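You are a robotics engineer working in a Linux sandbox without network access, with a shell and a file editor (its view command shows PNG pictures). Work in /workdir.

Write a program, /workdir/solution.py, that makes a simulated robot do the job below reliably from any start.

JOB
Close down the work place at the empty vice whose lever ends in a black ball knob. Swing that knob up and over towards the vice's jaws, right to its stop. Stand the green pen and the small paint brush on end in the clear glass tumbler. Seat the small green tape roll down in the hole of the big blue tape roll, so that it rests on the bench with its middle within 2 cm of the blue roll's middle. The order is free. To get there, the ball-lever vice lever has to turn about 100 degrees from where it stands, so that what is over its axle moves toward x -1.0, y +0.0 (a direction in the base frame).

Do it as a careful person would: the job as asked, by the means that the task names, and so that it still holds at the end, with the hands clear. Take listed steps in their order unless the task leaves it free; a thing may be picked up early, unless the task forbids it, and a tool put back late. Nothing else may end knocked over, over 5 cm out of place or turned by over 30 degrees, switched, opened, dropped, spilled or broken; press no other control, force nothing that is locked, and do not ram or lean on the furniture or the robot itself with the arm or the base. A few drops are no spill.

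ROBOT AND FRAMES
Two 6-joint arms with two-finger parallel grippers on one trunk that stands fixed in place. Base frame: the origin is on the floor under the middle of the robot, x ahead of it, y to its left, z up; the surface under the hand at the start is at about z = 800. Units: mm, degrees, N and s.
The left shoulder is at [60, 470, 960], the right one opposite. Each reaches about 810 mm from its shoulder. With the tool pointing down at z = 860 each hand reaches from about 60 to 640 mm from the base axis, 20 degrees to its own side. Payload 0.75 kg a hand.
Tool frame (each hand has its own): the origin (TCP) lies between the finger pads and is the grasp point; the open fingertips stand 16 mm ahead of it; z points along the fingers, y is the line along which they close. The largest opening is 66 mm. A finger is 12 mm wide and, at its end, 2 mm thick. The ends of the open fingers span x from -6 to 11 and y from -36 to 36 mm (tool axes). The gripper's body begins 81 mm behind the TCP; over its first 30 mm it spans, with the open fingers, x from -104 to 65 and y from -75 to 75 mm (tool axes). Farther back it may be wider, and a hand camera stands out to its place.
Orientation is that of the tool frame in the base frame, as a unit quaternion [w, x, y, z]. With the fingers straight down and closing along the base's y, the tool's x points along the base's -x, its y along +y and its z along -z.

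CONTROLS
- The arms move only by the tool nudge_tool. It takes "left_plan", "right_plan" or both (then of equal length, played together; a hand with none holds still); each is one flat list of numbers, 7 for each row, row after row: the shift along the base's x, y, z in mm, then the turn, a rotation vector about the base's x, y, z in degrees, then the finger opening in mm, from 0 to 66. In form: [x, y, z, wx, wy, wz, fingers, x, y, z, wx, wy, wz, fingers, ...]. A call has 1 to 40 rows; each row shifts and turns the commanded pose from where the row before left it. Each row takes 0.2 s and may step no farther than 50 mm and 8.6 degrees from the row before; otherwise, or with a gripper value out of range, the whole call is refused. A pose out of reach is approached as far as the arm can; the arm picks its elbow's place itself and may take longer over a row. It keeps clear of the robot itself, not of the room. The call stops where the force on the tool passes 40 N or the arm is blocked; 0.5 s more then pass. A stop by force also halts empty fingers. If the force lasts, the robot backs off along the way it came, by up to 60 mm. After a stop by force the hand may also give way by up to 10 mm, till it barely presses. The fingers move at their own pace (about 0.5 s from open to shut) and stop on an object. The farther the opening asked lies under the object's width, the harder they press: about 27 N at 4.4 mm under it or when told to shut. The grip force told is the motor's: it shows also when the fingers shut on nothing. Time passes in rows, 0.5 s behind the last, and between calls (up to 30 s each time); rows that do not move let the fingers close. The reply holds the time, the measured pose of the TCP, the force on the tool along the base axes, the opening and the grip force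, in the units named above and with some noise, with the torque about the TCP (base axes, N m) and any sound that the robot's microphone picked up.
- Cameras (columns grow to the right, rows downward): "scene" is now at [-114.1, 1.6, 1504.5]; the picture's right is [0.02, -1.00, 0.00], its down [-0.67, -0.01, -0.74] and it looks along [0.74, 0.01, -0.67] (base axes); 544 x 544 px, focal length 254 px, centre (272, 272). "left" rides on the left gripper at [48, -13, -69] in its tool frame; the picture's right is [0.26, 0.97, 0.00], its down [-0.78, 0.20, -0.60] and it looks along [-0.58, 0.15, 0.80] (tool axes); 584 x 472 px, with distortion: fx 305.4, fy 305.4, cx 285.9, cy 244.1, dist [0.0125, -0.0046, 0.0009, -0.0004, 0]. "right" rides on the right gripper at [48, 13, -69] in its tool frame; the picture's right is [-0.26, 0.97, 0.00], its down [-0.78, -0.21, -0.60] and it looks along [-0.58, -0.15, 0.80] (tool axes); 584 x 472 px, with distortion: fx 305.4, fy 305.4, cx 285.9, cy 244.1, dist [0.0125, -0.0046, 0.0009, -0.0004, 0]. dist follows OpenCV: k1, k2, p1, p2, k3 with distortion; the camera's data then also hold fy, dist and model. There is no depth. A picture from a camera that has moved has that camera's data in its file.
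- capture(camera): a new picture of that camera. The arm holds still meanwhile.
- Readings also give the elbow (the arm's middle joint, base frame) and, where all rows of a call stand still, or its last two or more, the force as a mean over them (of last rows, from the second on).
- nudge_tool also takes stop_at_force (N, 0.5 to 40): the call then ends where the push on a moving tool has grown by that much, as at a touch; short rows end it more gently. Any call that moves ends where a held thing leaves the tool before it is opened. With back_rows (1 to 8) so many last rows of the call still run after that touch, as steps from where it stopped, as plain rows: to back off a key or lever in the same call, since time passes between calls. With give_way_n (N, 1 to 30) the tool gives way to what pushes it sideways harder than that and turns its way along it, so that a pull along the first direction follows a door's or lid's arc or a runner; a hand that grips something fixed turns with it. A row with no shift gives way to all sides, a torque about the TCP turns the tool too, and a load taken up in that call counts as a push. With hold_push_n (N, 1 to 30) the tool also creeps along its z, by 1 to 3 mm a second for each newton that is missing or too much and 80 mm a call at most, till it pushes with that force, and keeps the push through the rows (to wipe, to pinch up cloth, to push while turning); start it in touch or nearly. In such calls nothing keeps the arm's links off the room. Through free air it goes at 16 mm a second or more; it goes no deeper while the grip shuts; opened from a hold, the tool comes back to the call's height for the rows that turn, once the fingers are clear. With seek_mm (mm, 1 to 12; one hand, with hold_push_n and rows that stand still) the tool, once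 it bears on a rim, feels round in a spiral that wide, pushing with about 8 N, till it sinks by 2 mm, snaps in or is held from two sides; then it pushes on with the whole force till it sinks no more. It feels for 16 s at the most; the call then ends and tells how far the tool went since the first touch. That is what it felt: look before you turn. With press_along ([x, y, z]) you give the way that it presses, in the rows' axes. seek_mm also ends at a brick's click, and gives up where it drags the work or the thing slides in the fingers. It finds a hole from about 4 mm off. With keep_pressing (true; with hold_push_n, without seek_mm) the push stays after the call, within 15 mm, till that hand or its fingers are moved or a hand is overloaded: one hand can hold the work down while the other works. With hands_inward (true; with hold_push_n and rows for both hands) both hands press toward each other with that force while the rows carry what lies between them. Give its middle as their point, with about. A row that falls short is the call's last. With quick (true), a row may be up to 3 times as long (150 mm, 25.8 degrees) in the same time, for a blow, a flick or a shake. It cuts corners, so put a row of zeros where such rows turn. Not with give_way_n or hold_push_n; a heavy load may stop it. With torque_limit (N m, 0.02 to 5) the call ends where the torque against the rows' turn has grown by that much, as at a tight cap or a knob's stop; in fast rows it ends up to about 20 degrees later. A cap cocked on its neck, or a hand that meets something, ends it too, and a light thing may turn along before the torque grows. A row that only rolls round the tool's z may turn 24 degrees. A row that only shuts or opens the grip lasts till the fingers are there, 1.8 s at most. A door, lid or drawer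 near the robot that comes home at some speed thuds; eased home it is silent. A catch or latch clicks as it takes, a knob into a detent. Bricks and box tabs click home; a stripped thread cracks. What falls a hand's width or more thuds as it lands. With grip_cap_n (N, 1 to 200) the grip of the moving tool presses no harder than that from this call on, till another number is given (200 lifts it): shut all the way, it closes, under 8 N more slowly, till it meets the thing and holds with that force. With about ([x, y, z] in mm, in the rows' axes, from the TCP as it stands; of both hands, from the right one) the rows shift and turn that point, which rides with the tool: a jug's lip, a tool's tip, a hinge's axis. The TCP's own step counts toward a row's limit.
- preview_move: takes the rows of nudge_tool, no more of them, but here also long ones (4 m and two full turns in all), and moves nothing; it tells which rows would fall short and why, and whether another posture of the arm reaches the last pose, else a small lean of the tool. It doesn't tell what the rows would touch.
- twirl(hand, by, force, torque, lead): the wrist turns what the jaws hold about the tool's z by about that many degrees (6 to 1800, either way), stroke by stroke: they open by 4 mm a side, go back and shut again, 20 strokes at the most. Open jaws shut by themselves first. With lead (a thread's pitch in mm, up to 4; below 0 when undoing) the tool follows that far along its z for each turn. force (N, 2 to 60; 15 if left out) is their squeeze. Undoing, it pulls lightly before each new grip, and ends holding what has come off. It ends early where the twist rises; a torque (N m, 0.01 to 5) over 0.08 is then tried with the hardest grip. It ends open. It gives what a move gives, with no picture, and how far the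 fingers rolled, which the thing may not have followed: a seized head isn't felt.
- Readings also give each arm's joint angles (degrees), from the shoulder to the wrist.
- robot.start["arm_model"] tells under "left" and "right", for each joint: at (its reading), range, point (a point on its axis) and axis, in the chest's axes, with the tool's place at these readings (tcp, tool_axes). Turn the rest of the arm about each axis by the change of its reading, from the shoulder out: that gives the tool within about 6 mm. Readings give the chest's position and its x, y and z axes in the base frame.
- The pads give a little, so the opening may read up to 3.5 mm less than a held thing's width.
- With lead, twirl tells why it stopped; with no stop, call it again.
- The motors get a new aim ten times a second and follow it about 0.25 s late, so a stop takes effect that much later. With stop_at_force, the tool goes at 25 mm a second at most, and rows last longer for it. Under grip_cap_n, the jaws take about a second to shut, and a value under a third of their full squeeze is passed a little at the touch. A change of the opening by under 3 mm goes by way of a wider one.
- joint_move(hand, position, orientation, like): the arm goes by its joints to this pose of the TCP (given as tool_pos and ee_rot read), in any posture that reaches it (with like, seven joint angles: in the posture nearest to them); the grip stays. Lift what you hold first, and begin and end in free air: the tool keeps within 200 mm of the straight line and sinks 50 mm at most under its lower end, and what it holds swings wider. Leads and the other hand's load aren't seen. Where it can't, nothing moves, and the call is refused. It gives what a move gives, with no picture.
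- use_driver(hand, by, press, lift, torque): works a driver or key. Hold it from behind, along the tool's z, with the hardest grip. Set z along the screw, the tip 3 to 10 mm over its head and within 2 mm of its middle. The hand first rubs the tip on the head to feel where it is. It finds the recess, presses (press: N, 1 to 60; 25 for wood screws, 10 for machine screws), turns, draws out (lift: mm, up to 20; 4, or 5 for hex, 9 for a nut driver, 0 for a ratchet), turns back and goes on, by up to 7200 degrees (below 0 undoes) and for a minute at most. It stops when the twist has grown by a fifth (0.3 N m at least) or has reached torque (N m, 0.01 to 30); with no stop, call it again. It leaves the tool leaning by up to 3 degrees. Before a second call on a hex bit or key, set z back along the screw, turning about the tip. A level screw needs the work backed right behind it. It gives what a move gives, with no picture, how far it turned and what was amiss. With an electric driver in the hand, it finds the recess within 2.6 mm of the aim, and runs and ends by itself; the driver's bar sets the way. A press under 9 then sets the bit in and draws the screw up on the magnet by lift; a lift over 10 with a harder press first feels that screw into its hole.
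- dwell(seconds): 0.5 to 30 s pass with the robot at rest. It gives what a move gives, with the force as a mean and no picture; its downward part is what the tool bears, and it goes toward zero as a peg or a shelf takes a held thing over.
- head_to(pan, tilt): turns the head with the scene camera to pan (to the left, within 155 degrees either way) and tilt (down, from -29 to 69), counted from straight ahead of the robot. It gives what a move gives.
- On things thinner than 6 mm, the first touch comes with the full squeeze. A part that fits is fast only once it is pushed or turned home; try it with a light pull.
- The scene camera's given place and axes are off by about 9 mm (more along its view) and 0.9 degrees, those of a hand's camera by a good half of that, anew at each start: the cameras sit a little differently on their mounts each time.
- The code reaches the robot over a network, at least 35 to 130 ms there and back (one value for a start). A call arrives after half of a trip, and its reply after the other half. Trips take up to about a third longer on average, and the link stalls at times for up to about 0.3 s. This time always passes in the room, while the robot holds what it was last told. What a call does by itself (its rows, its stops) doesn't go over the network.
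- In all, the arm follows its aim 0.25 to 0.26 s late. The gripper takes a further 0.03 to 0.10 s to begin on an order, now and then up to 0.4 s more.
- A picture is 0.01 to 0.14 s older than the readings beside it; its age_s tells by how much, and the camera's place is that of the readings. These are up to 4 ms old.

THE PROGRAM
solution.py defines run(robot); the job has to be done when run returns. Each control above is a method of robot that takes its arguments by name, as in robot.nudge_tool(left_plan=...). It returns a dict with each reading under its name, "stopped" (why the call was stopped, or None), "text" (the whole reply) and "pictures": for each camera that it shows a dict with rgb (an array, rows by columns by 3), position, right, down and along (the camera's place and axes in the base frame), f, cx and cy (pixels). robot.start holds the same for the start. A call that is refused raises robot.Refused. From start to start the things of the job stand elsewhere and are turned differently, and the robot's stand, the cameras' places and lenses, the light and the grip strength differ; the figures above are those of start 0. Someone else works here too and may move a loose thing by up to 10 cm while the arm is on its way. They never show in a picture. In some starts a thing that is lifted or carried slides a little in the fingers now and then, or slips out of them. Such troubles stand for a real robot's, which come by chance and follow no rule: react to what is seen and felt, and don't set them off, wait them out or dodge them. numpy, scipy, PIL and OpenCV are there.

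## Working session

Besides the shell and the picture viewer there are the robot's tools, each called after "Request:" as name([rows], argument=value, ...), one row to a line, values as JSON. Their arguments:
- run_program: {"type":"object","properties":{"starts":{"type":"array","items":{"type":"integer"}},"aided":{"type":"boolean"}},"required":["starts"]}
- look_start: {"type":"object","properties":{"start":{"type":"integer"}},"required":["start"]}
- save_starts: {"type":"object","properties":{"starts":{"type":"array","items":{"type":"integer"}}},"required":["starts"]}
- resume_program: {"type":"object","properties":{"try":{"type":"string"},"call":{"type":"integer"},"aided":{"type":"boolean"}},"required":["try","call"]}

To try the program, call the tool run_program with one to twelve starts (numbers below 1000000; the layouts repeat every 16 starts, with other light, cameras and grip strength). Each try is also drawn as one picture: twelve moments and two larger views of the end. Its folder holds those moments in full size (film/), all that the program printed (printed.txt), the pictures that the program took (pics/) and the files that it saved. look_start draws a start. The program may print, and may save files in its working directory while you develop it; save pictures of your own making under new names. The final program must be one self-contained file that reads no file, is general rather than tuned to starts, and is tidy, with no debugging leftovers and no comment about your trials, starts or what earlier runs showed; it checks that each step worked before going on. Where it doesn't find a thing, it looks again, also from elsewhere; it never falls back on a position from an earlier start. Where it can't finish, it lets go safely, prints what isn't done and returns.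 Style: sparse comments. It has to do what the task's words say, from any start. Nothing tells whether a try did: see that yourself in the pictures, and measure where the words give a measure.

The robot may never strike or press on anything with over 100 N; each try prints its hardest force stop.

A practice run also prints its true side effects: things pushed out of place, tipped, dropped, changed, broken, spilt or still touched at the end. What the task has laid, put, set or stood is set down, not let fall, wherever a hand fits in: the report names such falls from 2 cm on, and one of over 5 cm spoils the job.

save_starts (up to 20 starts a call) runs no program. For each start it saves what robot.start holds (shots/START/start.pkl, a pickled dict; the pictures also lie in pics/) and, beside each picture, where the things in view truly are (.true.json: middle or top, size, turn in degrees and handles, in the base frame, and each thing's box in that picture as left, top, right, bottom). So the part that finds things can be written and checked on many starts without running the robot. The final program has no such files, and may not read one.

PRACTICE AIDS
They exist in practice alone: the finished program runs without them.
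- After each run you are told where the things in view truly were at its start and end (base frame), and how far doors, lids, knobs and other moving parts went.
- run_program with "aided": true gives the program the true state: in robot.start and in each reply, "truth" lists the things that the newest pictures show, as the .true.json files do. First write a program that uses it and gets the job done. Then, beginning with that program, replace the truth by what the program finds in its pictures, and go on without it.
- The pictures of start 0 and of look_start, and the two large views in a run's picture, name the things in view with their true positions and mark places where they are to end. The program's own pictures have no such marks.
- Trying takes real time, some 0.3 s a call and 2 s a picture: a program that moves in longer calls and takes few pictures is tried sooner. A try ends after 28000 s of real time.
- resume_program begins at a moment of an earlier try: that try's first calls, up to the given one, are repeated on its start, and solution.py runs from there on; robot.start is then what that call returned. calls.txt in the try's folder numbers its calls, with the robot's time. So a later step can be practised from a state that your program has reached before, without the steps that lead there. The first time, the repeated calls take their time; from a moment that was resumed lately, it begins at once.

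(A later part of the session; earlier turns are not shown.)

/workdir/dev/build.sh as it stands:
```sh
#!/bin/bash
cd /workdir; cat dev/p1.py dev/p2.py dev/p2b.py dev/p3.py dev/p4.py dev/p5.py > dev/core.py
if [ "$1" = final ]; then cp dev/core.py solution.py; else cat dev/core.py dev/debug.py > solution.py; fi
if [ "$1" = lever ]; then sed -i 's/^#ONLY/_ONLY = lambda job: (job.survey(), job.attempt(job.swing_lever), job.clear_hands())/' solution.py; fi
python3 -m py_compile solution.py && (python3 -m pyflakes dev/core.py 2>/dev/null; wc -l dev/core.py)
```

```bash
cd /workdir && dev/build.sh final && cat solution.py | sed -n 1,640p
```

```text
1475 dev/core.py
"""Closes down the work place: tape roll into tape roll, brush and pen into the tumbler, vice lever over."""
import cv2
import numpy as np
from scipy import ndimage, sparse
from scipy.optimize import least_squares
from scipy.sparse.linalg import spsolve
from scipy.spatial import KDTree
from scipy.spatial.transform import Rotation

BENCH = 800.0
UP = np.array([0.0, 0.0, 1.0])
DOWN = np.diag([-1.0, 1.0, -1.0])
OPEN = 66.0
TIP = 16.0
JOINTS = [0, 1, 3, 4, 5, 6]
DEPTH = 81.0  # of the tumbler, from its rim to its floor
LEVER = 197.0  # from axle to knob
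LEVER_OPEN, LEVER_REGRIP, LEVER_SHUT = 35.3, 63.0, 135.3  # its angles over the bench
LEVER_BEYOND = 14.0  # the stop is felt for that much past shut


class Trouble(Exception):
    """A step did not go as planned."""


# ---------------------------------------------------------------- geometry

def turn(vector):
    vector = np.asarray(vector, float)
    return Rotation.from_rotvec(np.radians(vector).reshape(-1, 3)).as_matrix().reshape(vector.shape + (3,))


def turn_of(matrix):
    return np.degrees(Rotation.from_matrix(matrix).as_rotvec())


def unit(v):
    v = np.asarray(v, float)
    return v / np.linalg.norm(v, axis=-1, keepdims=True)


def norm(v):
    return np.linalg.norm(v, axis=-1)


def heading(yaw):
    a = np.radians(yaw)
    return np.stack([np.cos(a), np.sin(a), np.zeros_like(a)], -1)


def bearing(v):
    return np.degrees(np.arctan2(v[..., 1], v[..., 0]))


def lever_line(angle):
    a = np.radians(angle)
    return np.stack([np.cos(a), np.zeros_like(a), np.sin(a)], -1)


def attitude(yaw, pitch=0.0):
    """Fingers down, the camera looking towards yaw, then swung up that way by pitch."""
    yaw, pitch = np.broadcast_arrays(np.asarray(yaw, float), np.asarray(pitch, float))
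    return turn(yaw[..., None] * UP) @ turn(pitch[..., None] * [0, -1, 0]) @ DOWN


def apply(R, v):
    return np.einsum('...ij,...j->...i', R, v)


def cross_matrix(v):
    return np.cross(np.eye(3), np.asarray(v)[..., None, :])


def in_parts(function, batch, size=1500):
    """The function of a large batch, worked out in little memory."""
    return np.concatenate([function(batch[k:k + size]) for k in range(0, len(batch), size)])


def grid(*axes):
    return [a.ravel() for a in np.meshgrid(*axes, indexing='ij')]


class Chain:
    """Kinematics of one arm; all methods take batches."""

    def __init__(self, model, chest):
        self.axes = unit(np.array(model['axis'])[JOINTS])
        self.points = np.array(model['point'])[JOINTS] + chest
        self.tcp, self.tool = np.array(model['tcp']) + chest, np.array(model['tool_axes']).T
        self.tcp, self.tool, self.axes, self.points = self.frames(-np.array(model['at'])[JOINTS])
        self.low, self.high = np.array(model['range'])[JOINTS].T

    def frames(self, q):
        R, t, axes, points = np.eye(3), np.zeros(np.shape(q)[:-1] + (3,)), [], []
        for j, (axis, point) in enumerate(zip(self.axes, self.points)):
            step = turn(q[..., j, None] * axis)
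            t = t + apply(R, point - step @ point)
            R = R @ step
            axes.append(R @ axis)
            points.append(R @ point + t)
        return R @ self.tcp + t, R @ self.tool, np.stack(axes, -2), np.stack(points, -2)

    def pose(self, q):
        return self.frames(q)[:2]

    def solve(self, p, R):
        """Joint angles with the elbow up and the wrist bent down; NaN where out of reach."""
        shoulder, elbow, wrist = self.points[[1, 2, 4]]
        upper, fore = elbow - shoulder, wrist - elbow
        a, b = norm(upper), norm(fore)
        d = p - R @ (self.tool.T @ (self.tcp - wrist)) - shoulder
        reach = (norm(d) ** 2 - a * a - b * b) / (2 * a * b)
        bend = np.arccos(np.clip(reach, -1, 1))
        rise = np.arctan2(d[..., 2], norm(d[..., :2])) + np.arctan2(b * np.sin(bend), a + b * np.cos(bend))
        q = np.zeros(d.shape[:-1] + (6,))
        q[..., 0] = bearing(d) * self.axes[0, 2]
        q[..., 1] = np.degrees(np.arctan2(upper[2], upper[0]) - rise)
        q[..., 2] = np.degrees(np.arctan2(fore[2], fore[0]) - rise + bend) - q[..., 1]
        basis = np.c_[self.axes[3], self.axes[4], np.cross(self.axes[3], self.axes[4])]
        M = basis.T @ self.tool @ np.swapaxes(self.pose(q)[1], -1, -2) @ R @ self.tool.T @ basis
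        q[..., 3] = np.degrees(np.arctan2(M[..., 1, 0], -M[..., 2, 0]))
        q[..., 4] = np.degrees(np.arccos(np.clip(M[..., 0, 0], -1, 1)))
        q[..., 5] = np.degrees(np.arctan2(M[..., 0, 1], M[..., 0, 2])) * np.sign(self.axes[3] @ self.axes[5])
        return np.where(np.abs(reach)[..., None] < 1, q, np.nan)


# ---------------------------------------------------------------- pictures

FINGER_SECTIONS = [((-6, 6), (0, 2), TIP), ((-25, 26), (0, 27), -40), ((-30, 20), (0, 27), -55)]
FINGER = np.array([[x, y, z] for xs, ys, z in FINGER_SECTIONS for x in xs for y in ys], float)


class Packed:
    """An image kept in one byte a pixel."""

    def __init__(self, image):
        self.low, self.step = np.float32(image.min()), np.float32(np.ptp(image) / 255 + 1e-9)
        self.levels = np.uint8((image - self.low) / self.step + 0.5)

    def whole(self):
        return self.low + self.step * self.levels

    def at(self, pixels):
        return self.low + self.step * lookup(self.levels, pixels, borderMode=cv2.BORDER_REPLICATE)


class View:
    """A picture with the pose of its camera: origin C and axes R (right, down, along)."""

    def __init__(self, picture, arm=None, distance=300):
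        rgb = np.asarray(picture['rgb'], np.float32)
        self.grey = cv2.cvtColor(rgb.astype(np.uint8), cv2.COLOR_RGB2GRAY)
        self.f, self.centre = float(picture['f']), np.array([picture['cx'], picture['cy']], np.float32)
        self.dist = np.array(picture.get('dist', np.zeros(5)), float)
        self.C = np.array(picture['position'], float)
        self.R = Rotation.from_matrix(np.c_[picture['right'], picture['down'], picture['along']]).as_matrix()
        self.told = self.C, self.R
        self.arm = arm
        self.free = np.ones_like(self.grey)
        r, g, b = np.moveaxis(cv2.GaussianBlur(rgb, (0, 0), 0.6), 2, 0)
        blue = (b - r) / (b + r + 25)
        top = np.percentile(blue, 90)
        light = (r + g + b) / 3
        gain = 110 / np.clip(np.median(light[blue > top - 0.1]), 70, 150)
        blue -= np.clip(top - 0.37, -0.03, 0.1)
        warm = -blue * (b + r + 25) * gain
        looks = dict(blue=blue,
                     green=np.clip((g - np.maximum(r, b)) * gain / 30, 0, 1),
                     tan=np.clip(warm / 40 + 0.25, 0, 1),
                     solid=np.minimum(warm / 35, 0),
                     dark=np.clip(1.7 - light * gain / 50, 0, 1),
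                     shade=-np.log(light * gain + 10) / 0.4,
                     mat=cv2.erode(((blue > 0.18) & (g > r + 0.2 * (b - r)) & (g < b)).astype(np.float32), None))
        if distance < 250:
            looks = {look: cv2.GaussianBlur(image, (0, 0), 300 / distance - 0.6) for look, image in looks.items()}
        self.looks = {look: Packed(image) for look, image in looks.items()}
        if arm:
            tool = self.R @ arm.mount[1].T
            self.q = arm.chain.solve(self.C - tool @ arm.mount[0], tool)
        self.place(np.zeros(6))

    def place(self, slack):
        C, R = self.arm.camera(self.q) if self.arm else self.told
        self.C, self.R, self.slack = C + slack[:3], turn(slack[3:]) @ R, slack

    def pixels(self, local):
        depth = np.maximum(local[..., 2], 1e-3)
        x, y = np.clip(local[..., 0] / depth, -9, 9), np.clip(local[..., 1] / depth, -9, 9)
        k1, k2, p1, p2, _ = self.dist.tolist()
        r = np.minimum(x * x + y * y, 3)
        scale = 1 + k1 * r + k2 * r * r
        return self.centre + self.f * np.stack([x * scale + 2 * p1 * x * y + p2 * (r + 2 * x * x),
                                                y * scale + 2 * p2 * x * y + p1 * (r + 2 * y * y)], -1)

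    def project(self, points):
        return self.pixels((points - self.C).astype(np.float32) @ self.R.astype(np.float32))

    def flat(self, pixels):
        scaled = ((np.asarray(pixels, float) - self.centre) / self.f).reshape(-1, 1, 2)
        return cv2.undistortPoints(scaled, np.eye(3), self.dist).reshape(-1, 2)

    def at(self, look, points):
        """How much the points have that look; NaN outside the picture and behind the fingers."""
        pixels = self.project(points)
        return np.where(lookup(self.free, pixels), self.looks[look].at(pixels), np.float32('nan'))


def lookup(image, pixels, **border):
    flat = pixels.reshape(-1, 2).astype(np.float32)
    padded = np.zeros((len(flat) // 1024 + 1, 1024, 2), np.float32)
    padded.reshape(-1, 2)[:len(flat)] = flat
    values = cv2.remap(image, padded, None, cv2.INTER_LINEAR, **border)
    return values.ravel()[:len(flat)].reshape(pixels.shape[:-1])


def finger_corners(views):
    """Pixels of the two fingertips' near corners, from pictures that differ only in the background."""
    finger = np.percentile([v.looks['blue'].whole() for v in views], 75, axis=0)
    limit = np.percentile(finger, 80) * 0.55
    labels, _ = ndimage.label(ndimage.binary_opening(finger < limit, iterations=1))
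    corners = []
    for inward in (1, -1):
        rim = labels[200:, :3] if inward > 0 else labels[200:, -3:]
        rows, columns = np.nonzero(labels == np.bincount(rim[rim > 0]).argmax())
        own = inward * (columns - labels.shape[1] / 2) < 0
        rows, columns = rows[own], columns[own]
        best = np.argsort(rows - 0.7 * inward * columns)[:2]
        corners.append([columns[best].mean() + 0.5 * inward, rows[best].mean() - 1])
    return np.array(corners)


def match_features(views):
    sift = cv2.SIFT_create(contrastThreshold=0.012, enable_precise_upscale=True)
    spots, marks = [], []
    for v in views:
        keys, d = sift.detectAndCompute(v.grey, ndimage.binary_erosion(v.free, iterations=4).astype(np.uint8))
        spots.append(v.flat([k.pt for k in keys]))
        marks.append(np.sqrt(d / d.sum(1, keepdims=True)))
    first = np.cumsum([0] + [len(s) for s in spots])
    links = []
    for i, j in zip(*np.triu_indices(len(views), 1)):
        alike = marks[i] @ marks[j].T
        best = alike.argmax(1)
        second, top = 1 - np.partition(alike, -2, axis=1)[:, -2:].T
        good = np.nonzero((alike.argmax(0)[best] == np.arange(len(best))) & (top < 0.6 * second))[0]
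        links.append(np.c_[first[i] + good, first[j] + best[good]])
    return np.repeat(np.arange(len(views)), np.diff(first)), np.vstack(spots), np.vstack(links)


def meet(origins, rays, tolerance):
    """The point nearest to most of the rays, and by what angle each misses it."""
    across = np.eye(3) - rays[:, :, None] * rays[:, None, :]
    weight = np.ones(len(rays))
    for _ in range(5):
        M = across * weight[:, None, None]
        point = np.linalg.solve(M.sum(0) + 1e-9 * np.eye(3), apply(M, origins).sum(0))
        miss = norm(unit(point - origins) - rays)
        weight = 1 / (1 + (2 * miss / tolerance) ** 2)
    return point, miss


def landmarks(views, owner, spots, links, tolerance):
    """Points seen in three or more views: their places, and (spot, point) for each sighting."""
    C, R = np.array([v.C for v in views])[owner], np.array([v.R for v in views])[owner]
    rays = unit(apply(R, np.c_[spots, np.ones(len(spots))]))
    a, b = links.T
    links = links[np.abs((unit(np.cross(rays[a], C[b] - C[a])) * rays[b]).sum(1)) < tolerance]
    graph = sparse.coo_matrix((np.ones(len(links)), links.T), shape=(len(spots),) * 2)
    group = sparse.csgraph.connected_components(graph, directed=False)[1]
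    points, sightings = [], []
    for g in np.nonzero(np.bincount(group) >= 3)[0]:
        members = np.nonzero(group == g)[0]
        point, miss = meet(C[members], rays[members], tolerance)
        members = members[miss < tolerance]
        if len(set(owner[members])) >= 3 and np.ptp(rays[members], axis=0).max() > 0.15 \
                and abs(point[2] - BENCH - 110) < 160 and norm(point - C[members]).min() > 80:
            sightings += [(m, len(points)) for m in members]
            points.append(point)
    if len(points) < 40:
        raise Trouble('too few landmarks to calibrate the arms')
    return np.array(points), np.array(sightings)


def calibrate(views, arms, features, tolerances, anchors=()):
    """Bundle adjustment of each arm's joint offsets, footing and camera mount.

    Anchors are landmarks of known height: (place, [(view, spot), ...])."""
    owner, spots, links = features
    count, size = len(views), len(ERROR_SPREAD)
    slacks = [np.repeat((0.4, 0.1) if v.arm else (12, 1), 3) for v in views]
    spread = np.concatenate([ERROR_SPREAD] * len(arms) + slacks)
    state = np.concatenate([arm.error for arm in arms] + [v.slack for v in views])
    own_part = size * len(arms)

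    def settle():
        """Poses the views from the state; returns how their poses change with it."""
        chain = np.c_[np.zeros((6 * count, own_part)), np.eye(6 * count)]
        for k, arm in enumerate(arms):
            arm.error = state[size * k:size * (k + 1)]
            index = [i for i, v in enumerate(views) if v.arm is arm]
            for i, slope in zip(index, arm.camera_slopes(np.array([views[i].q for i in index]))):
                chain[6 * i:6 * i + 6, size * k:size * (k + 1)] = slope
        for v, slack in zip(views, state[own_part:].reshape(-1, 6)):
            v.place(slack)
        return sparse.csr_matrix(chain)

    settle()
    for tolerance in tolerances:
        points, sightings = landmarks(views, owner, spots, links, tolerance)
        cam, spot, which = owner[sightings[:, 0]], spots[sightings[:, 0]], sightings[:, 1]
        plain = len(points)
        for place, seen in anchors:
            cam, spot = np.r_[cam, [i for i, _ in seen]], np.vstack([spot, [s for _, s in seen]])
            which, points = np.r_[which, [len(points)] * len(seen)], np.vstack([points, place])
        given, anchored = points, np.outer(np.arange(len(points)) >= plain, UP)
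        columns = np.c_[6 * cam[:, None] + np.arange(6), 6 * count + 3 * which[:, None] + np.arange(3)]
        for _ in range(6):
            chain = settle()
            C, R = np.array([v.C for v in views])[cam], np.array([v.R for v in views])[cam]
            local = apply(np.swapaxes(R, 1, 2), points[which] - C)
            flat = local[:, :2] / local[:, 2:]
            miss = flat - spot
            weight = np.where(which < plain, 500, 1200) / np.sqrt(1 + (norm(miss) * 4 / tolerance) ** 2)
            D = np.concatenate([np.tile(np.eye(2), (len(flat), 1, 1)), -flat[:, :, None]], 2)
            by_point = D @ np.swapaxes(R, 1, 2) * (weight / local[:, 2])[:, None, None]
            J = np.concatenate([-by_point, np.radians(by_point @ cross_matrix(points[which] - C)), by_point], 2)
            A = sparse.csr_matrix((J.ravel(), (np.repeat(np.arange(2 * len(J)), 9), np.repeat(columns, 2, 0).ravel())))
< truncated lines 329-350 >
...count=20):
    return [(look, *[r * heading(a) for r in (on, off, other or off)]) for a in np.arange(count) * 360 / count]


def flanks(look, outline):
    return [(look, [u, side * (w - 2), 0], *[[u, side * (w + 2), 0]] * 2) for u, w in outline for side in (-1, 1)]


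def bone(first, last, aside, radius):
    return [[u, aside, 0, radius] for u in np.linspace(first, last, int((last - first) / 12) + 2)]


def across(look, on, off, sides):
    return [(look, [on, w, 0], *[[off, w, 0]] * 2) for w in sides]


class Shape:
    """A template, in whose cells one point has a look that two others lack, and a rough solid."""

    def __init__(self, name, height, enough, cells, wall=None, spheres=(), core=None, holds=(), span=(), width=0):
        self.name, self.z, self.enough, self.size = name, BENCH + height, enough, len(cells)
        looks = sorted({c[0] for c in cells})
        self.cells = {look: np.array([c[1:] for c in cells if c[0] == look], float) for look in looks}
        self.points = np.array([c[2] for c in cells], float)
        self.wall, self.core, self.holds, self.span, self.width = wall, core, holds, span, width
        self.spheres = np.array(spheres, float)

    def facing(self, view, p, R):
        """Round things show the same outline from all sides."""
        along = unit(p - view.C)
        axis = np.broadcast_to(R[..., 0], along.shape) if self is PEN else unit(np.cross(view.R[:, 1], along))
        side = unit(np.cross(along, axis))
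        return np.stack([axis, side, np.cross(axis, side)], -1)

    def evidence(self, view, p, R):
        """Summed contrast and number of cells in sight, for a batch of poses."""
        if self in (PEN, BALL) and isinstance(view, View):
            R = self.facing(view, p, R)
        total = seen = 0
        for look, cells in self.cells.items():
            points = p[:, None] + cells.reshape(-1, 3) @ np.swapaxes(R, -1, -2)
            if self is TUMBLER and isinstance(view, View):
                rim = points[:, ::3]
                aside = 3.5 * unit(np.cross(np.cross(UP, rim - p[:, None]), rim - view.C))
                points = np.stack([rim, rim + aside, rim - aside], 2)
            on, a, b = np.moveaxis([view.at(one, points).reshape(len(p), -1, 3) for one in look.split(' or ')], 3, 0)
            contrast = np.clip((on - np.maximum(a, b)).max(0), -0.3, 1)
            total, seen = total + np.nansum(contrast, 1), seen + np.isfinite(contrast).sum(1)
        return total, seen

    def in_sight(self, view, p, R):
        return self.evidence(view, p[None], R)[1][0] / self.size

    def score(self, views, p, R):
        total, seen = 0, 0.2 * self.size
        for v in views:
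            found, counted = self.evidence(v, p, R)
            weight = np.minimum(300 / norm(v.C - p), 1.5) ** 2
            total, seen = total + weight * found, seen + weight * counted
        return total / seen


# Long things lie along their own x. Holds are (where the lower end is, where to grip, how poor a hold it is);
# the span is where they can be gripped just to be laid elsewhere.
GREEN_ROLL = Shape('green roll', 19, 0.5, ring('green', 22.3, 18.3) + ring('green', 28, 12, count=10),
                   wall=(23.8, 7.2), spheres=[[*22 * heading(a)[:2], -9.5, 10.5] for a in range(0, 360, 20)],
                   width=14.4)
BLUE_ROLL = Shape('blue roll', 25, 0.4, ring('tan', 39.3, 43, 47, 36) + ring('solid', 39.3, 47, 10, 10), wall=(47, 9))
TUMBLER = Shape('tumbler', 92, 0.3, ring('solid or shade', 38, 34.5, 41.5, 48), wall=(38, 1.5))
PEN = Shape('pen', 4.5, 0.45,
            flanks('green', [(u, 4) for u in range(-55, 56, 10)])
            + across('green', 60.5, 65, (-2, 0, 2)) + across('green', -60.5, -65, (-2, 0, 2))
            + [('solid', [u, 0, 0], [u, 4, 0], [u, -4, 0]) for u in (67, 70)],
            spheres=bone(-59, 69, 0, 4.5),
            core='green', holds=[(73, -50, 0), (-63, 52, 0.3)], span=range(-50, 56, 15), width=8)
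BRUSH = Shape('brush', 7, 0.45,
              flanks('tan', [(-42, 10), (-30, 11.3), (-17, 10), (-8, 8.5), (0, 7.5), (15, 10), (22, 13), (30, 15.7)])
              + flanks('solid', [(48, 17), (72, 17.5), (95, 18)])
              + across('tan', -49.5, -54.5, (-1, 1)) + across('tan', 35, 39.5, (-8, 8))
              + across('dark', 67, 61, (-8, 8)) + across('solid', 99.5, 104.5, (-8, 8)),
              spheres=bone(-43, 20, 0, 10) + bone(26, 96, -11, 7) + bone(32, 96, 0, 7) + bone(26, 96, 11, 7),
              core='tan', holds=[(102, -2, 0), (102, -27, 2)], span=(-30, -2, 46, 58), width=22)
BALL = Shape('ball knob', 203, 0.44, ring('dark', 14, 19, 23, 16) + ring('shade', 14, 19, 23, 16),
             spheres=[[0, 0, 0, 17]], width=33)


class Thing:
    def __init__(self, shape, p, R=np.eye(3), score=1.0):
        self.shape, self.p, self.R, self.score = shape, p, R, score

    @property
    def sure(self):
        return self.score >= self.shape.enough

    def spheres(self):
        return np.c_[self.p + self.shape.spheres[:, :3] @ self.R.T, self.shape.spheres[:, 3]]

    def distance(self, points):
        if self.shape.wall:
            (radius, half), d = self.shape.wall, points - self.p
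            return np.hypot(np.maximum(np.abs(norm(d[..., :2]) - radius) - half, 0), np.maximum(d[..., 2], 0))
        spheres = self.spheres()
        distance, nearest = KDTree(spheres[:, :3]).query(points, distance_upper_bound=90)
        return np.minimum(distance, 90) - np.r_[spheres[:, 3], 0][nearest]


class Mosaic:
    """The pictures blended on a level plane."""
    STEP = 1.5

    def __init__(self, views, looks, z, low, high):
        self.low = np.array(low, float)
        x, y = np.meshgrid(*[np.arange(a, b, self.STEP, np.float32) for a, b in zip(low, high)])
        self.points = np.stack([x, y, np.full_like(x, z)], -1)
        self.looks = {look: in_parts(lambda rows: self.blend(views, look, rows), self.points, 60) for look in looks}

    @staticmethod
    def blend(views, look, points):
        total, weights = 0, 1e-6
        for v in views:
            value = v.at(look, points)
            weight = (300 / norm(points - v.C)) ** 3 * np.isfinite(value)
            total, weights = total + weight * np.nan_to_num(value), weights + weight
        return np.where(weights > 1e-5, total / weights, np.nan).astype(np.float32)

    def at(self, look, points):
        return lookup(self.looks[look], (points[..., :2] - self.low) / self.STEP, borderValue=np.nan)


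def climb(score, middle, spread, rounds=10, count=160):
    """Cross-entropy search for the best parameters near middle."""
    draws = np.random.default_rng(0)
    middle, cover = np.array(middle, float), np.diag(np.square(spread, dtype=float))
    for _ in range(rounds):
        tries = draws.multivariate_normal(middle, cover, count)
        best = tries[np.argsort(-score(tries))[:count // 8]]
        cover = 0.7 * (best - middle).T @ (best - middle) / len(best) + 0.15 * cover
        middle = best.mean(0)
    return middle, score(middle[None])[0]


def refine(thing, views, spread=(2.5, 2.5, 4), trust=0.0):
    """The best match near the thing; trust is what each square millimetre away from it costs."""
    shape = thing.shape
    views = [v for v in views if shape.in_sight(v, thing.p, thing.R) > GLIMPSE]
    if not views:
        return Thing(shape, thing.p, thing.R, 0)

    def fit(t):
        return shape.score(views, t[:, :3], turn(t[:, 3:] * UP) @ thing.R) - trust * norm(t[:, :3] - thing.p) ** 2

    best, score = climb(fit, np.r_[thing.p, 0], [*spread, spread[0] if shape.core else 1e-3])
    R = turn(best[3] * UP) @ thing.R
    if shape is PEN and shape.score(views, best[None, :3], R * [-1, -1, 1])[0] > score:
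        R = R * [-1, -1, 1]
    return Thing(shape, best[:3], R, score)


def anchor(thing, views):
    """The thing as a landmark of known height."""
    shown = [(i, v) for i, v in enumerate(views) if v.arm and thing.shape.in_sight(v, thing.p, thing.R) > 0.95]
    fits = [(i, v, refine(thing, [v], (1.5, 1.5, 1e-3))) for i, v in shown]
    return np.r_[thing.p[:2], thing.shape.z], [(i, v.flat(v.project(fit.p))[0]) for i, v, fit in fits if fit.sure]


def best_match(shape, views, places, yaws, scores):
    """The best of the few most promising places, after refining each. A sure match shows in two views at least."""
    found, scores = [], scores.copy()
    for _ in range(4):
        k = scores.argmax()
        thing = refine(Thing(shape, places[k].astype(float), turn(yaws[k] * UP)), views)
        second = np.sort([0] + [shape.score([v], thing.p[None], thing.R)[0] for v in views])[-2]
        found.append(Thing(shape, thing.p, thing.R, min(thing.score, max(1.6 * second, 0.7 * shape.enough))))
        scores[norm(places - places[k]) < 25] = -np.inf
    return max(found, key=lambda thing: thing.score)


def best_ball(views, places):
    scores = in_parts(lambda part: BALL.score(views, part, np.eye(3)), places)
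    return best_match(BALL, views, places, np.zeros(len(places)), scores)


def search(shape, views, low, high, z=None):
    """The best match of a shape, as it lies or stands on the bench, between two corners."""
    if shape is BALL:
        return best_ball(views, np.c_[tuple(grid(*[np.arange(a, b, 5.0) for a, b in zip(low, high)], [z or shape.z]))])
    looks = set(' or '.join(shape.cells).split(' or '))
    plan = Mosaic(views, looks, z or shape.z, np.array(low) - 60, np.array(high) + 60)
    places, yaws = plan.points[40:-40, 40:-40].reshape(-1, 3), np.zeros(1)
    if shape.core:
        likely = np.argsort(-np.nan_to_num(plan.at(shape.core, places)))[:len(places) // 25]
        places, yaws = places[np.sort(likely)[::2]], np.arange(0, 360, 4)
    turns = turn(yaws[:, None] * UP)
    scores = np.array([in_parts(lambda part: shape.evidence(plan, part, R)[0], places) for R in turns])
    return best_match(shape, views, places, yaws[scores.argmax(0)], scores.max(0))


def search_knob(views, axle):
    """The best match of the knob on its arc."""
    angle, outward, aside = grid(np.arange(LEVER_OPEN - 6, LEVER_SHUT + 15, 1.2), *[np.arange(-16, 17, 4)] * 2)
    return best_ball(views, axle + (LEVER + outward[:, None]) * lever_line(angle) + aside[:, None] * [0, 1, 0])


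def standing(t, tumbler, end):
    """Poses from rows of: the foot (from the middle of the tumbler's floor), where the rim is crossed, and the roll."""
    foot = tumbler.p + t[:, :3] - DEPTH * UP
    down = unit(foot - tumbler.p - t[:, 3:5] @ np.eye(2, 3))
    side = unit(np.cross(heading(t[:, 5]), down))
    R = np.stack([down, side, np.cross(down, side)], -1) * [np.sign(end), np.sign(end), 1]
    return foot - abs(end) * down, R


def search_tumbler(shape, views, tumbler):
    """The best match of a long thing standing in the tumbler."""
    draws, found = np.random.default_rng(0), []
    for end in sorted({hold[0] for hold in shape.holds}):
        def score(t):
            outside = np.maximum([norm(t[:, :2]) - 33, norm(t[:, 3:5]) - 35, np.abs(t[:, 2] - 5) - 12], 0).sum(0)
            return shape.score(views, *standing(t, tumbler, end)) - 0.03 * outside

        lean = draws.uniform(0, 360, 6000)
        feet, crossings = draws.uniform(-28, 28, (6000, 2)), draws.uniform(22, 34, (6000, 1)) * heading(lean)[:, :2]
        tries = np.c_[feet, np.zeros(6000), crossings, lean + draws.normal(0, 15, 6000)]
        for start in tries[np.argsort(-in_parts(score, tries))[:4]]:
            best, value = climb(score, start, [4, 4, 4, 3, 3, 15], rounds=14)
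            p, R = standing(best[None], tumbler, end)
            found.append(Thing(shape, p[0], R[0], value))
    return max(found, key=lambda thing: thing.score)


# ---------------------------------------------------------------- obstacles

class Room:
    """The things of the job, the vice, and the heights of all else: what hides the blue mat from every side."""
    STEP, LOW, SIZE = 6.0, np.array([90.0, -840.0, BENCH]), (140, 281, 70)
    VICE = [(-352, -148, 15, 49), (-150, 45, 25, 30)]  # boxes about the axle: from x, to x, half width, top

    def __init__(self, views, things):
        self.things = things
        x, y, self.levels = [self.LOW[k] + self.STEP * np.arange(n) for k, n in enumerate(self.SIZE)]
        points = np.stack(np.meshgrid(x, y, self.levels[2:42:2], indexing='ij'), -1)
        self.ground = points[:, :, 0] * [1, 1, 0]

        def mat_votes(rows):
            return sum(np.nan_to_num(v.at('mat', rows)) * (1 if v.arm else 1.5) for v in views)

        votes = in_parts(mat_votes, points, 10)
        clear = votes > np.minimum(1.4, 0.5 * votes.max(2, keepdims=True) + 0.2)
        height = np.where(clear.any(2), clear.argmax(2), 20) * 12.0
        front = np.argmax((height == 0).mean(1) > 0.4) + 2
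        height[:front], self.front = 0, x[front]
        for shape, thing in things.items():
            level = self.ground + thing.p * UP
            if shape is not BALL:
                height[norm(level - thing.p) < sum(shape.wall) + 16 if shape.wall else thing.distance(level) < 16] = 0
        self.height = ndimage.grey_closing(ndimage.grey_opening(height, size=2), size=7)
        self.place_vice()

    def place_vice(self):
        """Puts the vice where the knob of its open lever tells."""
        height = self.height.copy()
        self.axle = self.things[BALL].p - LEVER * lever_line(LEVER_OPEN) if BALL in self.things else None
        for near, far, half, top in self.VICE if BALL in self.things else ():
            x, y, _ = np.moveaxis(self.ground - self.axle, -1, 0)
            height[(x > near) & (x < far) & (np.abs(y) < half)] = self.axle[2] + top - BENCH - 6
        self.field = np.full(self.SIZE, 999, np.float32)
        for level in self.levels[self.levels <= BENCH + height.max() + 9]:
            aside = ndimage.distance_transform_edt((height == 0) | (level > BENCH + height + 9)) * self.STEP
            np.minimum(self.field, np.hypot(np.float32(aside[..., None]), np.float32(self.levels - level)), self.field)

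    def distance(self, points, skip=()):
        index = np.moveaxis((points - self.LOW) / self.STEP, -1, 0)
        gap = ndimage.map_coordinates(self.field, index, order=1, mode='nearest')
        for shape, thing in self.things.items():
            if shape not in skip:
                gap = np.minimum(gap, thing.distance(points))
        if BALL in self.things and BALL not in skip:
            gap = np.minimum(gap, rod_distance(points, self.axle, self.things[BALL].p))
        return gap


def rod_distance(points, a, b):
    share = np.clip(((points - a) * (b - a)).sum(-1) / ((b - a) ** 2).sum(-1), 0, 1)
    return norm(points - a - share[..., None] * (b - a)) - 6


# ---------------------------------------------------------------- arms

# Joint offsets, shift and tilt of the arm's foot, shift and tilt of its camera.
ERROR_SPREAD = np.array([1.5, 1, 1, 3, 3, 3, 3, 3, 3, 0.15, 0.15, 0.15, 6, 6, 6, 0.5, 0.5, 0.5])

# The gripper as spheres (x, y, z, radius) in the tool frame; the finger's y counts from its pad.
```

```bash
cd /workdir && sed -n 326,352p solution.py; echo ......; sed -n 636,1000p solution.py
```

```text
            J = np.concatenate([-by_point, np.radians(by_point @ cross_matrix(points[which] - C)), by_point], 2)
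            A = sparse.csr_matrix((J.ravel(), (np.repeat(np.arange(2 * len(J)), 9), np.repeat(columns, 2, 0).ravel())))
            A = A @ sparse.block_diag([chain, sparse.identity(points.size)])
            H, pull = np.diag(spread ** -2.0), state / spread ** 2
            for k, arm in enumerate(arms):
                part = slice(size * k + 12, size * (k + 1))
                misfit = arm.corner_misfit(state[part])
                slope = np.array([arm.corner_misfit(state[part] + 0.01 * e) - misfit for e in np.eye(6)]) / 0.01
                H[part, part] += slope @ slope.T
                pull[part] += slope @ misfit
            hold = (1e-4 + anchored * 3 / (1 + (points - given) ** 2 / 4)).ravel()
            H = A.T @ A + sparse.block_diag([H, sparse.diags(hold)])
            gradient = A.T @ (miss * weight[:, None]).ravel() + np.r_[pull, hold * (points - given).ravel()]
            step = spsolve(H.tocsc(), gradient)
            state, points = state - step[:len(state)], points - step[len(state):].reshape(-1, 3)
    settle()


# ---------------------------------------------------------------- finding things

GLIMPSE = 0.1  # the least share of a template that must be in sight


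def ring(look, on, off, other=None, count=20):
    return [(look, *[r * heading(a) for r in (on, off, other or off)]) for a in np.arange(count) * 360 / count]


......

# Joint offsets, shift and tilt of the arm's foot, shift and tilt of its camera.
ERROR_SPREAD = np.array([1.5, 1, 1, 3, 3, 3, 3, 3, 3, 0.15, 0.15, 0.15, 6, 6, 6, 0.5, 0.5, 0.5])

# The gripper as spheres (x, y, z, radius) in the tool frame; the finger's y counts from its pad.
BODY = np.array([[x, y, -94, 13] for x in (-12, 12) for y in np.linspace(-62, 62, 7)]
                + [[x, 0, -104, 25] for x in (-82, -60, -38)] + [[47, y, -88, 20] for y in (-13, 13)]
                + [[35, 0, -115, 25], [0, 0, -125, 40], [0, 0, -160, 36], [0, 0, -200, 42]], float)
CLAW = np.array([[x * min(5 + 0.31 * d, 24), y * min(2 + 0.39 * d, 26), TIP - d, 0]
                 for d in (0, 10, 22, 36, 50, 62, 78) for x, y in ((-1, 0), (1, 0), (-1, 1), (0, 1), (1, 1))])


def hand_spheres(opening):
    claw = CLAW + [0, opening / 2, 0, 0]
    return np.vstack([BODY, claw, claw * [1, -1, 1, 1]])


def between(stations, count):
    legs = [np.linspace(a, b, count, endpoint=False) for a, b in zip(stations, stations[1:])]
    return np.vstack(legs + [stations[-1]])


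class Arm:
    """One arm. Joint angles are as the motors read them; poses are the true ones."""

    def __init__(self, robot, side):
        self.robot, self.side = robot, side
        self.sign = 1 if side == 'left' else -1
        self.reply = robot.start
        self.chain = Chain(robot.start['arm_model'][side], np.array(robot.start['chest position']))
        self.error = np.zeros(len(ERROR_SPREAD))
        self.eye = View(robot.start['pictures'][side])
        p, R = self.chain.pose(self.q)
        self.mount = R.T @ (self.eye.C - p), R.T @ self.eye.R
        self.aim = self.load = self.corners = self.way_out = None
        self.grip = OPEN
        self.drag = np.zeros((2, 6))

    @property
    def q(self):
        w, x, y, z = self.reply[self.side + '_ee_rot']
        p = np.array(self.reply[self.side + '_tool_pos'])
        return self.chain.solve(p, Rotation.from_quat([x, y, z, w]).as_matrix())

    @property
    def opening(self):
        return self.reply[self.side + '_opening']

    @property
    def force(self):
        return norm(self.reply[self.side + '_ft_force'])

    def pose(self, q=None, error=None):
        error = self.error if error is None else error
        p, R = self.chain.pose((self.q if q is None else q) + error[:6])
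        foot, tilt = self.chain.points[1], turn(error[9:12])
        return (p - foot) @ tilt.T + foot + error[6:9], tilt @ R

    def solve(self, p, R):
        foot, tilt = self.chain.points[1], turn(self.error[9:12])
        return self.chain.solve((p - foot - self.error[6:9]) @ tilt + foot, tilt.T @ R) - self.error[:6]

    def strain(self, q):
        """Grows near joint limits, a straight elbow and a straight wrist; infinite beyond them."""
        low = np.maximum(self.chain.low, [-180, -180, 22, -150, 7, -180])
        high = np.minimum(self.chain.high, [180, 180, 180, 150, 180, 180])
        room = np.nan_to_num(np.minimum(q - low, high - q), nan=-1)
        soft = (np.maximum(1 - room / [10, 10, 25, 60, 25, 12], 0) ** 2).sum(-1)
        return np.where(room.min(-1) > 2, 3 * soft, np.inf)

    # The hand camera.

    def lens(self, error=None):
        error = self.error[12:] if error is None else error
        return self.mount[0] + error[:3], turn(error[3:]) @ self.mount[1]

    def camera(self, q, error=None):
        error = self.error if error is None else error
        (p, R), (offset, axes) = self.pose(q, error), self.lens(error[12:])
        return p + R @ offset, R @ axes

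    def camera_slopes(self, q):
        C, R = self.camera(q)
        changed = [self.camera(q, self.error + 0.01 * e) for e in np.eye(len(self.error))]
        return np.stack([np.c_[c - C, turn_of(r @ np.swapaxes(R, 1, 2))] for c, r in changed], -1) / 0.01

    def sight_fingers(self, views):
        """Places the camera on the gripper by where it sees the open fingertips."""
        self.corners = self.eye.flat(finger_corners(views))
        self.error[12:15] = least_squares(lambda shift: self.corner_misfit(np.r_[shift, 0, 0, 0]), np.zeros(3)).x
        for v in views:
            v.free = self.open_view(OPEN)

    def corner_misfit(self, error):
        offset, axes = self.lens(error)
        local = (np.array([[5, -OPEN / 2, TIP], [5, OPEN / 2, TIP]]) - offset) @ axes
        return 300 * (local[:, :2] / local[:, 2:] - self.corners).ravel()

    def open_view(self, opening, load=None):
        """The part of the camera's picture that the fingers and their load leave free."""
        hidden = np.zeros_like(self.eye.grey)
        offset, axes = self.lens()
        for side in (-1, 1):
            local = ((FINGER + [0, opening / 2, 0]) * [1, side, 1] - offset) @ axes
            outline = cv2.convexHull(self.eye.pixels(local).astype(np.int32))
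            cv2.fillConvexPoly(hidden, outline, 1)
            cv2.polylines(hidden, [outline], True, 1, 7)
        for *centre, radius in load.spheres() if load else ():
            local = (centre + (radius + 2) * np.vstack([heading(np.arange(0, 360, 30)), UP, -UP]) - offset) @ axes
            if local[:, 2].min() > 15:
                cv2.fillConvexPoly(hidden, cv2.convexHull(self.eye.pixels(local).astype(np.int32)), 1)
        return 1 - hidden

    def look(self, distance=300, past=None):
        """A picture of what lies at about that distance, beyond the load if one is given."""
        view = View(self.robot.capture(camera=self.side)['pictures'][self.side], self, distance)
        view.free = self.open_view(self.opening, past)
        return view

    # Motion.

    def lead(self, q, way):
        """How far the command must lie beyond q to carry the arm's weight and overcome its friction that way."""
        p, R, axes, points = self.chain.frames(q)
        torque = np.zeros(q.shape)
        masses = (points[..., 2, :], 0.8, 2), (points[..., 4, :], 0.6, 3), (p - 110 * R[..., 2], 0.75, 6)
        for centre, mass, count in masses:
            moments = np.cross(centre[..., None, :] - points, -0.0098 * mass * UP)
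            torque[..., :count] += (axes * moments).sum(-1)[..., :count]
        sag = torque * [0, 0.175, 0, 0.6, 0, 0] + [0, 0.09, 0.32, 0, 0, 0]
        friction = np.abs(torque) * [0, 0.075, 0, 0, 0, 0] + [0.15, 0.52, 0.4, 0.12, 0.2, 0.22]
        return way * friction - sag + (self.drag[0] * (1 - way) + self.drag[1] * (1 + way)) / 2

    def command(self, control, **arguments):
        try:
            self.reply = getattr(self.robot, control)(**arguments)
        except self.robot.Refused as refusal:
            raise Trouble(f'the {self.side} arm refused: {refusal}') from refusal
        if self.reply['stopped']:
            self.aim = None
            raise Trouble(f"the {self.side} arm stopped: {self.reply['stopped']}")

    def jump(self, q):
        """A joint move, after which the commanded pose is known."""
        aim = q + self.lead(q, 0)
        p, R = self.chain.pose(aim)
        x, y, z, w = Rotation.from_matrix(R).as_quat()
        self.command('joint_move', hand=self.side, position=p.tolist(), orientation=[w, x, y, z],
                     like=np.insert(aim, 2, 0).tolist())
        self.aim = aim

    def steps(self, path):
        p, R = self.chain.pose(path)
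        return np.c_[np.diff(p, axis=0), turn_of(R[1:] @ np.swapaxes(R[:-1], 1, 2))]

    def send(self, aims):
        if self.aim is None:
            self.jump(self.q)
        path = np.vstack([self.aim, aims])
        rows = self.steps(path)
        parts = np.maximum(norm(rows[:, :3]) / 44, norm(rows[:, 3:]) / 7.8).astype(int) + 1
        path = np.vstack([between(pair, n)[:-1] for pair, n in zip(zip(path, path[1:]), parts)] + [path[-1]])
        rows = np.c_[self.steps(path), np.full(len(path) - 1, self.grip)]
        for chunk in np.array_split(rows, (len(rows) + 39) // 40):
            self.command('nudge_tool', **{self.side + '_plan': chunk.ravel().tolist()})
        self.aim = path[-1]

    def follow(self, path, pace=32.0, learn=True):
        """Leads the joints through the path, at most pace millimetres a row."""
        path = between(np.vstack([self.q, path]), 8)
        if not np.isfinite(path).all():
            raise Trouble('the way is out of reach')
        rows = self.steps(path)
        length = np.r_[0, np.cumsum(np.maximum(norm(rows[:, :3]), 4.6 * norm(rows[:, 3:])) + 1e-9)]
        share = np.cumsum(np.r_[0, 0.5, np.ones(int(length[-1] / pace)), 0.5, 0.15])
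        path = np.stack([np.interp(share / share[-1] * length[-1], length, joint) for joint in path.T], 1)
        way = np.clip(np.diff(path, axis=0) / np.diff(share)[:, None] / 0.04, -1, 1)
        aims = path[1:] + self.lead(path[1:], way)
        self.send(np.vstack([aims, aims[-1]]))
        for side in (0, 1) if learn else ():
            moved = way[-1] * (2 * side - 1) > 0.9
            self.drag[side] = np.clip(self.drag[side] + 0.7 * moved * (path[-1] - self.q), -0.7, 0.7)

    def straight(self, p, R=None):
        start, axes = self.pose()
        share = np.linspace(0, 1, 9)[1:, None]
        change = turn_of((axes if R is None else R) @ axes.T)
        return self.solve(start + share * (p - start), turn(share * change) @ axes)

    def settle(self, p, R, tolerance=1.0, tries=4, learn=True):
        """Corrects until the tool is at the pose; returns how far off it stays."""
        for _ in range(tries):
            if norm(self.pose()[0] - p) < tolerance:
                break
            self.follow(self.solve(p, R), learn=learn)
        return norm(self.pose()[0] - p)

    def glide(self, p, R=None, pace=14.0, learn=True):
        self.follow(self.straight(p, R), pace, learn)

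    def lower(self, p, R, pace=14.0):
        self.glide(p, R, pace)
        if self.pose()[0][2] > p[2] + 10:
            raise Trouble(f'something holds the {self.side} hand up')

    def squeeze(self, grip):
        """Moves the fingers while the joints rest."""
        self.grip = float(np.clip(grip, 0, OPEN))
        self.send(np.tile(self.q + self.lead(self.q, 0), (6, 1)))

    def withdraw(self):
        """Leaves a tight place by the way noted on entering it, as far as the arm reaches."""
        if self.way_out:
            (up, back), (p, R) = self.way_out, self.pose()
            path = self.straight(p + up * UP - back * R[:, 2])
            path = path[np.isfinite(path).all(1).cumprod() > 0]
            if len(path):
                self.follow(path, 14)
        self.way_out = None

    def carried(self):
        p, R = self.pose()
        return Thing(self.load.shape, p + R @ self.load.p, R @ self.load.R)


# ---------------------------------------------------------------- planning

HOVER = 40.0
REGRIP = 40.0  # the cost of laying a thing elsewhere first
SPREAD = {GREEN_ROLL: 15, PEN: 24, BRUSH: 22}  # how much wider than the thing the fingers open
RISE = {BLUE_ROLL: 45, TUMBLER: 110}  # from how high a load is let into its goal
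RIM_CROSSING = {BRUSH: 22, PEN: 26}


def in_hand(thing, p, R):
    """The thing in the frame of a tool that closes on it at this pose."""
    where, axes = R.T @ (thing.p - p), R.T @ thing.R
    if thing.shape.holds:
        grip = where - (where @ axes[:, 0]) * axes[:, 0]
        long = unit(axes[:, 0] * [1, 0, 1])
        where = grip * [1, 0, 1] + (where @ axes[:, 0]) * long
        side = np.array([0, np.sign(axes[1, 1]), 0])
        axes = np.c_[long, side, np.cross(long, side)]
    else:
        where[1] = np.sign(where[1]) * np.sqrt(max(thing.shape.wall[0] ** 2 - where[0] ** 2, 0))
    return Thing(thing.shape, where, axes)


class Planner:
    """Weighs postures against the arm's limits and the obstacles."""

    def __init__(self, room):
        self.room = room

    def gap(self, arm, q, opening, skip=(), load=None):
        """Least clearance of the hand, forearm and load. That of fingers and load counts for more."""
        p, R = arm.pose(q)
        spheres = np.vstack([hand_spheres(opening), load.spheres()]) if load else hand_spheres(opening)
        elbow, wrist = np.moveaxis(arm.chain.frames(q + arm.error[:6])[3][..., [2, 4], :], -2, 0)
        forearm = np.stack([wrist + share * (elbow - wrist) for share in (0.2, 0.4, 0.6)], -2)
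        points = np.concatenate([forearm, p[..., None, :] + spheres[:, :3] @ np.swapaxes(R, -1, -2)], -2)
        radii, bulky = np.r_[36, 36, 36, spheres[:, 3]], np.arange(len(spheres) + 3) < len(BODY) + 3
        gap = np.minimum(self.room.distance(points, skip), np.where(bulky, points[..., 2] - BENCH, np.inf)) - radii
        return (gap * np.where(bulky, 1, 2.5)).min(-1)

    def cost(self, arm, q, opening, skip=(), load=None):
        cost = arm.strain(q)
        ok = np.isfinite(cost)
        if ok.any():
            gap = in_parts(lambda part: self.gap(arm, part, opening, skip, load), q[ok], 500)
            cost[ok] += np.where(gap > 2, 8 * np.maximum(1 - gap / 32, 0) ** 2, np.inf)
        return cost

    def route(self, arm, goal):
        """Joint stations to the goal, lifting the arm at the shoulder where that gives more room."""
        lift, options = np.eye(6)[1], []
        for first, last in zip(*grid(*[[0, 6, 14, 26, 38, 52]] * 2)):
            stations = np.array([arm.q, arm.q - first * lift, goal - last * lift, goal])
            path = np.vstack([between(stations[:2], 3)[1:], between(stations[1:3], 24), between(stations[2:], 3)[:-1]])
            if stations[:, 1].min() > arm.chain.low[1] + 2:
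                gap = self.gap(arm, path, max(arm.opening, arm.grip), load=arm.load)
                over = arm.pose(path)[0][:, 2].min() - min(arm.pose(stations[[0, 3]])[0][:, 2])
                cost = (np.maximum(1 - gap / 45, 0) ** 3).sum() + 0.017 * np.hypot(first, last) - 0.02 * min(over, 0)
                options.append((cost, gap.min(), stations))
        _, gap, stations = min(options, key=lambda option: option[0], default=(0, -np.inf, None))
        if gap < min(0, self.gap(arm, arm.q, arm.opening, load=arm.load) - 1):
            raise Trouble('no free way for the arm')
        return stations[1:]

    def viewpoints(self, arm, thing, distance, near):
        """Postures like near from which the hand camera has the thing in clear sight, from different sides."""
        usual, (offset, axes) = arm.pose(near)[1], arm.lens()
        choices = np.concatenate([attitude(*grid(np.arange(-180, 180, 20), np.arange(-30, 81, 15))), [usual]])
        k, ahead, aside, reach = grid(np.arange(len(choices)), [-0.15, -0.35], np.linspace(-0.6, 0.6, 5),
                                      [distance, distance + 50])
        R = choices[k]
        sight = apply(R, unit(np.c_[ahead, aside - offset[1] / distance, np.ones(len(k))]))
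        C = thing.p + thing.R @ thing.shape.points.mean(0) - reach[:, None] * sight
        q = arm.solve(C - apply(R, offset), R)
        marks = thing.p + thing.shape.points @ thing.R.T
        free = arm.open_view(arm.opening if arm.load else arm.grip, arm.load)
        seen = in_parts(lambda i: lookup(free, arm.eye.pixels((marks - C[i, None]) @ (R[i] @ axes))).mean(1),
                        np.arange(len(C)))
        slant = 0 if thing.shape is BALL else np.maximum(np.degrees(np.arccos(-sight[:, 2])) - 22, 0) ** 2 / 160
        unlike = norm(turn_of(R @ usual.T)) / (50 if thing.shape is TUMBLER else 25) + np.abs(q - near).max(1) / 60
        cost = 8 * (1 - seen) + slant + (reach - distance) / 80 + unlike + np.maximum(48 - q[:, 2], 0) / 6
        cost = np.where(np.isfinite(arm.strain(q)), cost, np.inf)
        best = np.argsort(cost)[:600]
        q, C, R, sight, cost = q[best], C[best], R[best], sight[best], cost[best]
        rays = marks[::4, None] + np.linspace(0.08, 0.7, 12)[:, None] * (C[:, None, None] - marks[::4, None])
        cost += 8 * (self.room.distance(rays, [thing.shape]).min(2) < 4).mean(1)
        cost += self.cost(arm, q, max(arm.opening, arm.grip), load=arm.load)
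        lowest = hand_spheres(OPEN) if not arm.load else np.vstack([hand_spheres(OPEN), arm.load.spheres()])
        cost[(C[:, 2:] + R[:, 2] @ (lowest[:, :3] - offset).T).min(1) < BENCH + 35] = np.inf
        if arm.load:
            cost += np.clip((self.room.front + 50 - (C + R @ (arm.load.p - offset))[:, 0]) / 15, 0, 6)
        chosen = []
        while len(chosen) < 3 and np.isfinite(cost).any():
            k = cost.argmin()
            chosen.append(q[k])
            cost = cost + 12 * np.maximum(1 - norm(sight - sight[k]) / 0.4, 0)
        return chosen

    def grasps(self, thing, holds):
        """Candidate tool poses on a lying thing, its lower end in its own frame, and how poor each hold is."""
        shape = thing.shape
        raised = thing.p[2] - shape.z
        if shape is GREEN_ROLL:
            side, flip, tilt = grid(np.arange(0, 360, 20), [-90, 90], [-15, 0, 15])
            spot, R = thing.p + shape.wall[0] * heading(side), attitude(side + flip, tilt)
            tips, feet, cost = BENCH + raised + 9.5, np.zeros(len(side)), np.abs(tilt) / 20
        else:
            k, tilt, twist, way = grid(np.arange(len(holds)), [-33, -24, -15, -5], [0, -7, 7], [1, -1])
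            feet, grips, cost = np.array(holds, float)[k].T
            spot = thing.p + grips[:, None] * thing.R[:, 0]
            R = attitude(bearing(thing.R[:, 0]) + np.where(feet * way > 0, 180, 0) + twist, way * tilt)
            tips = BENCH + (raised if raised > 5 else min(raised, 0) / 2)
            cost = cost + np.abs(twist) / 5 + (tilt / 33) ** 2 + 4 * (way < 0)
        p = spot - 11 * R[..., 2]
        p[:, 2] = tips - TIP * R[:, 2, 2] + 5 * np.abs(R[:, 2, 0])
        return p, R, feet, cost

    def rests(self, load, foot, goal):
        """Candidate tool poses in which the load rests in the goal thing, and how far from ideal each is."""
        if load.shape is GREEN_ROLL:
            R = turn(np.arange(0, 360, 15)[:, None] * UP) @ load.R.T
            outward = unit(apply(R, -load.p) * [1, 1, 0])
            p = goal.p + (GREEN_ROLL.z - BLUE_ROLL.z) * UP - 3.5 * outward - apply(R, load.p)
            return p, R, np.zeros(len(p))
        if load.shape is BRUSH:
            lean = np.arange(0.0, 360, 15)
            feet, rolls = 4 * heading(lean), [0, 180]
        else:
            lean, along, aside = grid(np.arange(0.0, 360, 15), np.arange(-4, 23, 5), np.arange(-16, 17, 8))
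            feet, rolls = along[:, None] * heading(lean) + aside[:, None] * heading(lean + 90), np.arange(0, 360, 20)
        t = np.c_[feet[:, :2], np.full(len(lean), 4), RIM_CROSSING[load.shape] * heading(lean)[:, :2], lean]
        cost = (np.maximum(norm(feet) - 14, 0) / 8) ** 2 + np.abs(norm(t[:, :2] - t[:, 3:5]) - 18) / 20
        other = self.room.things.get(PEN if load.shape is BRUSH else BRUSH)
        if other and norm(other.p - goal.p) < 60:
            p, R = standing(t, goal, foot)
            resting = p[:, None] + load.shape.spheres[:, :3] @ np.swapaxes(R, 1, 2)
            points = resting[:, None] + np.arange(0, 110, 10)[:, None, None] * UP
            gap = (other.distance(points) - load.shape.spheres[:, 3]).min((1, 2))
            cost = cost + 5 * np.maximum(1 - gap / 10, 0) ** 2
        best = []
```

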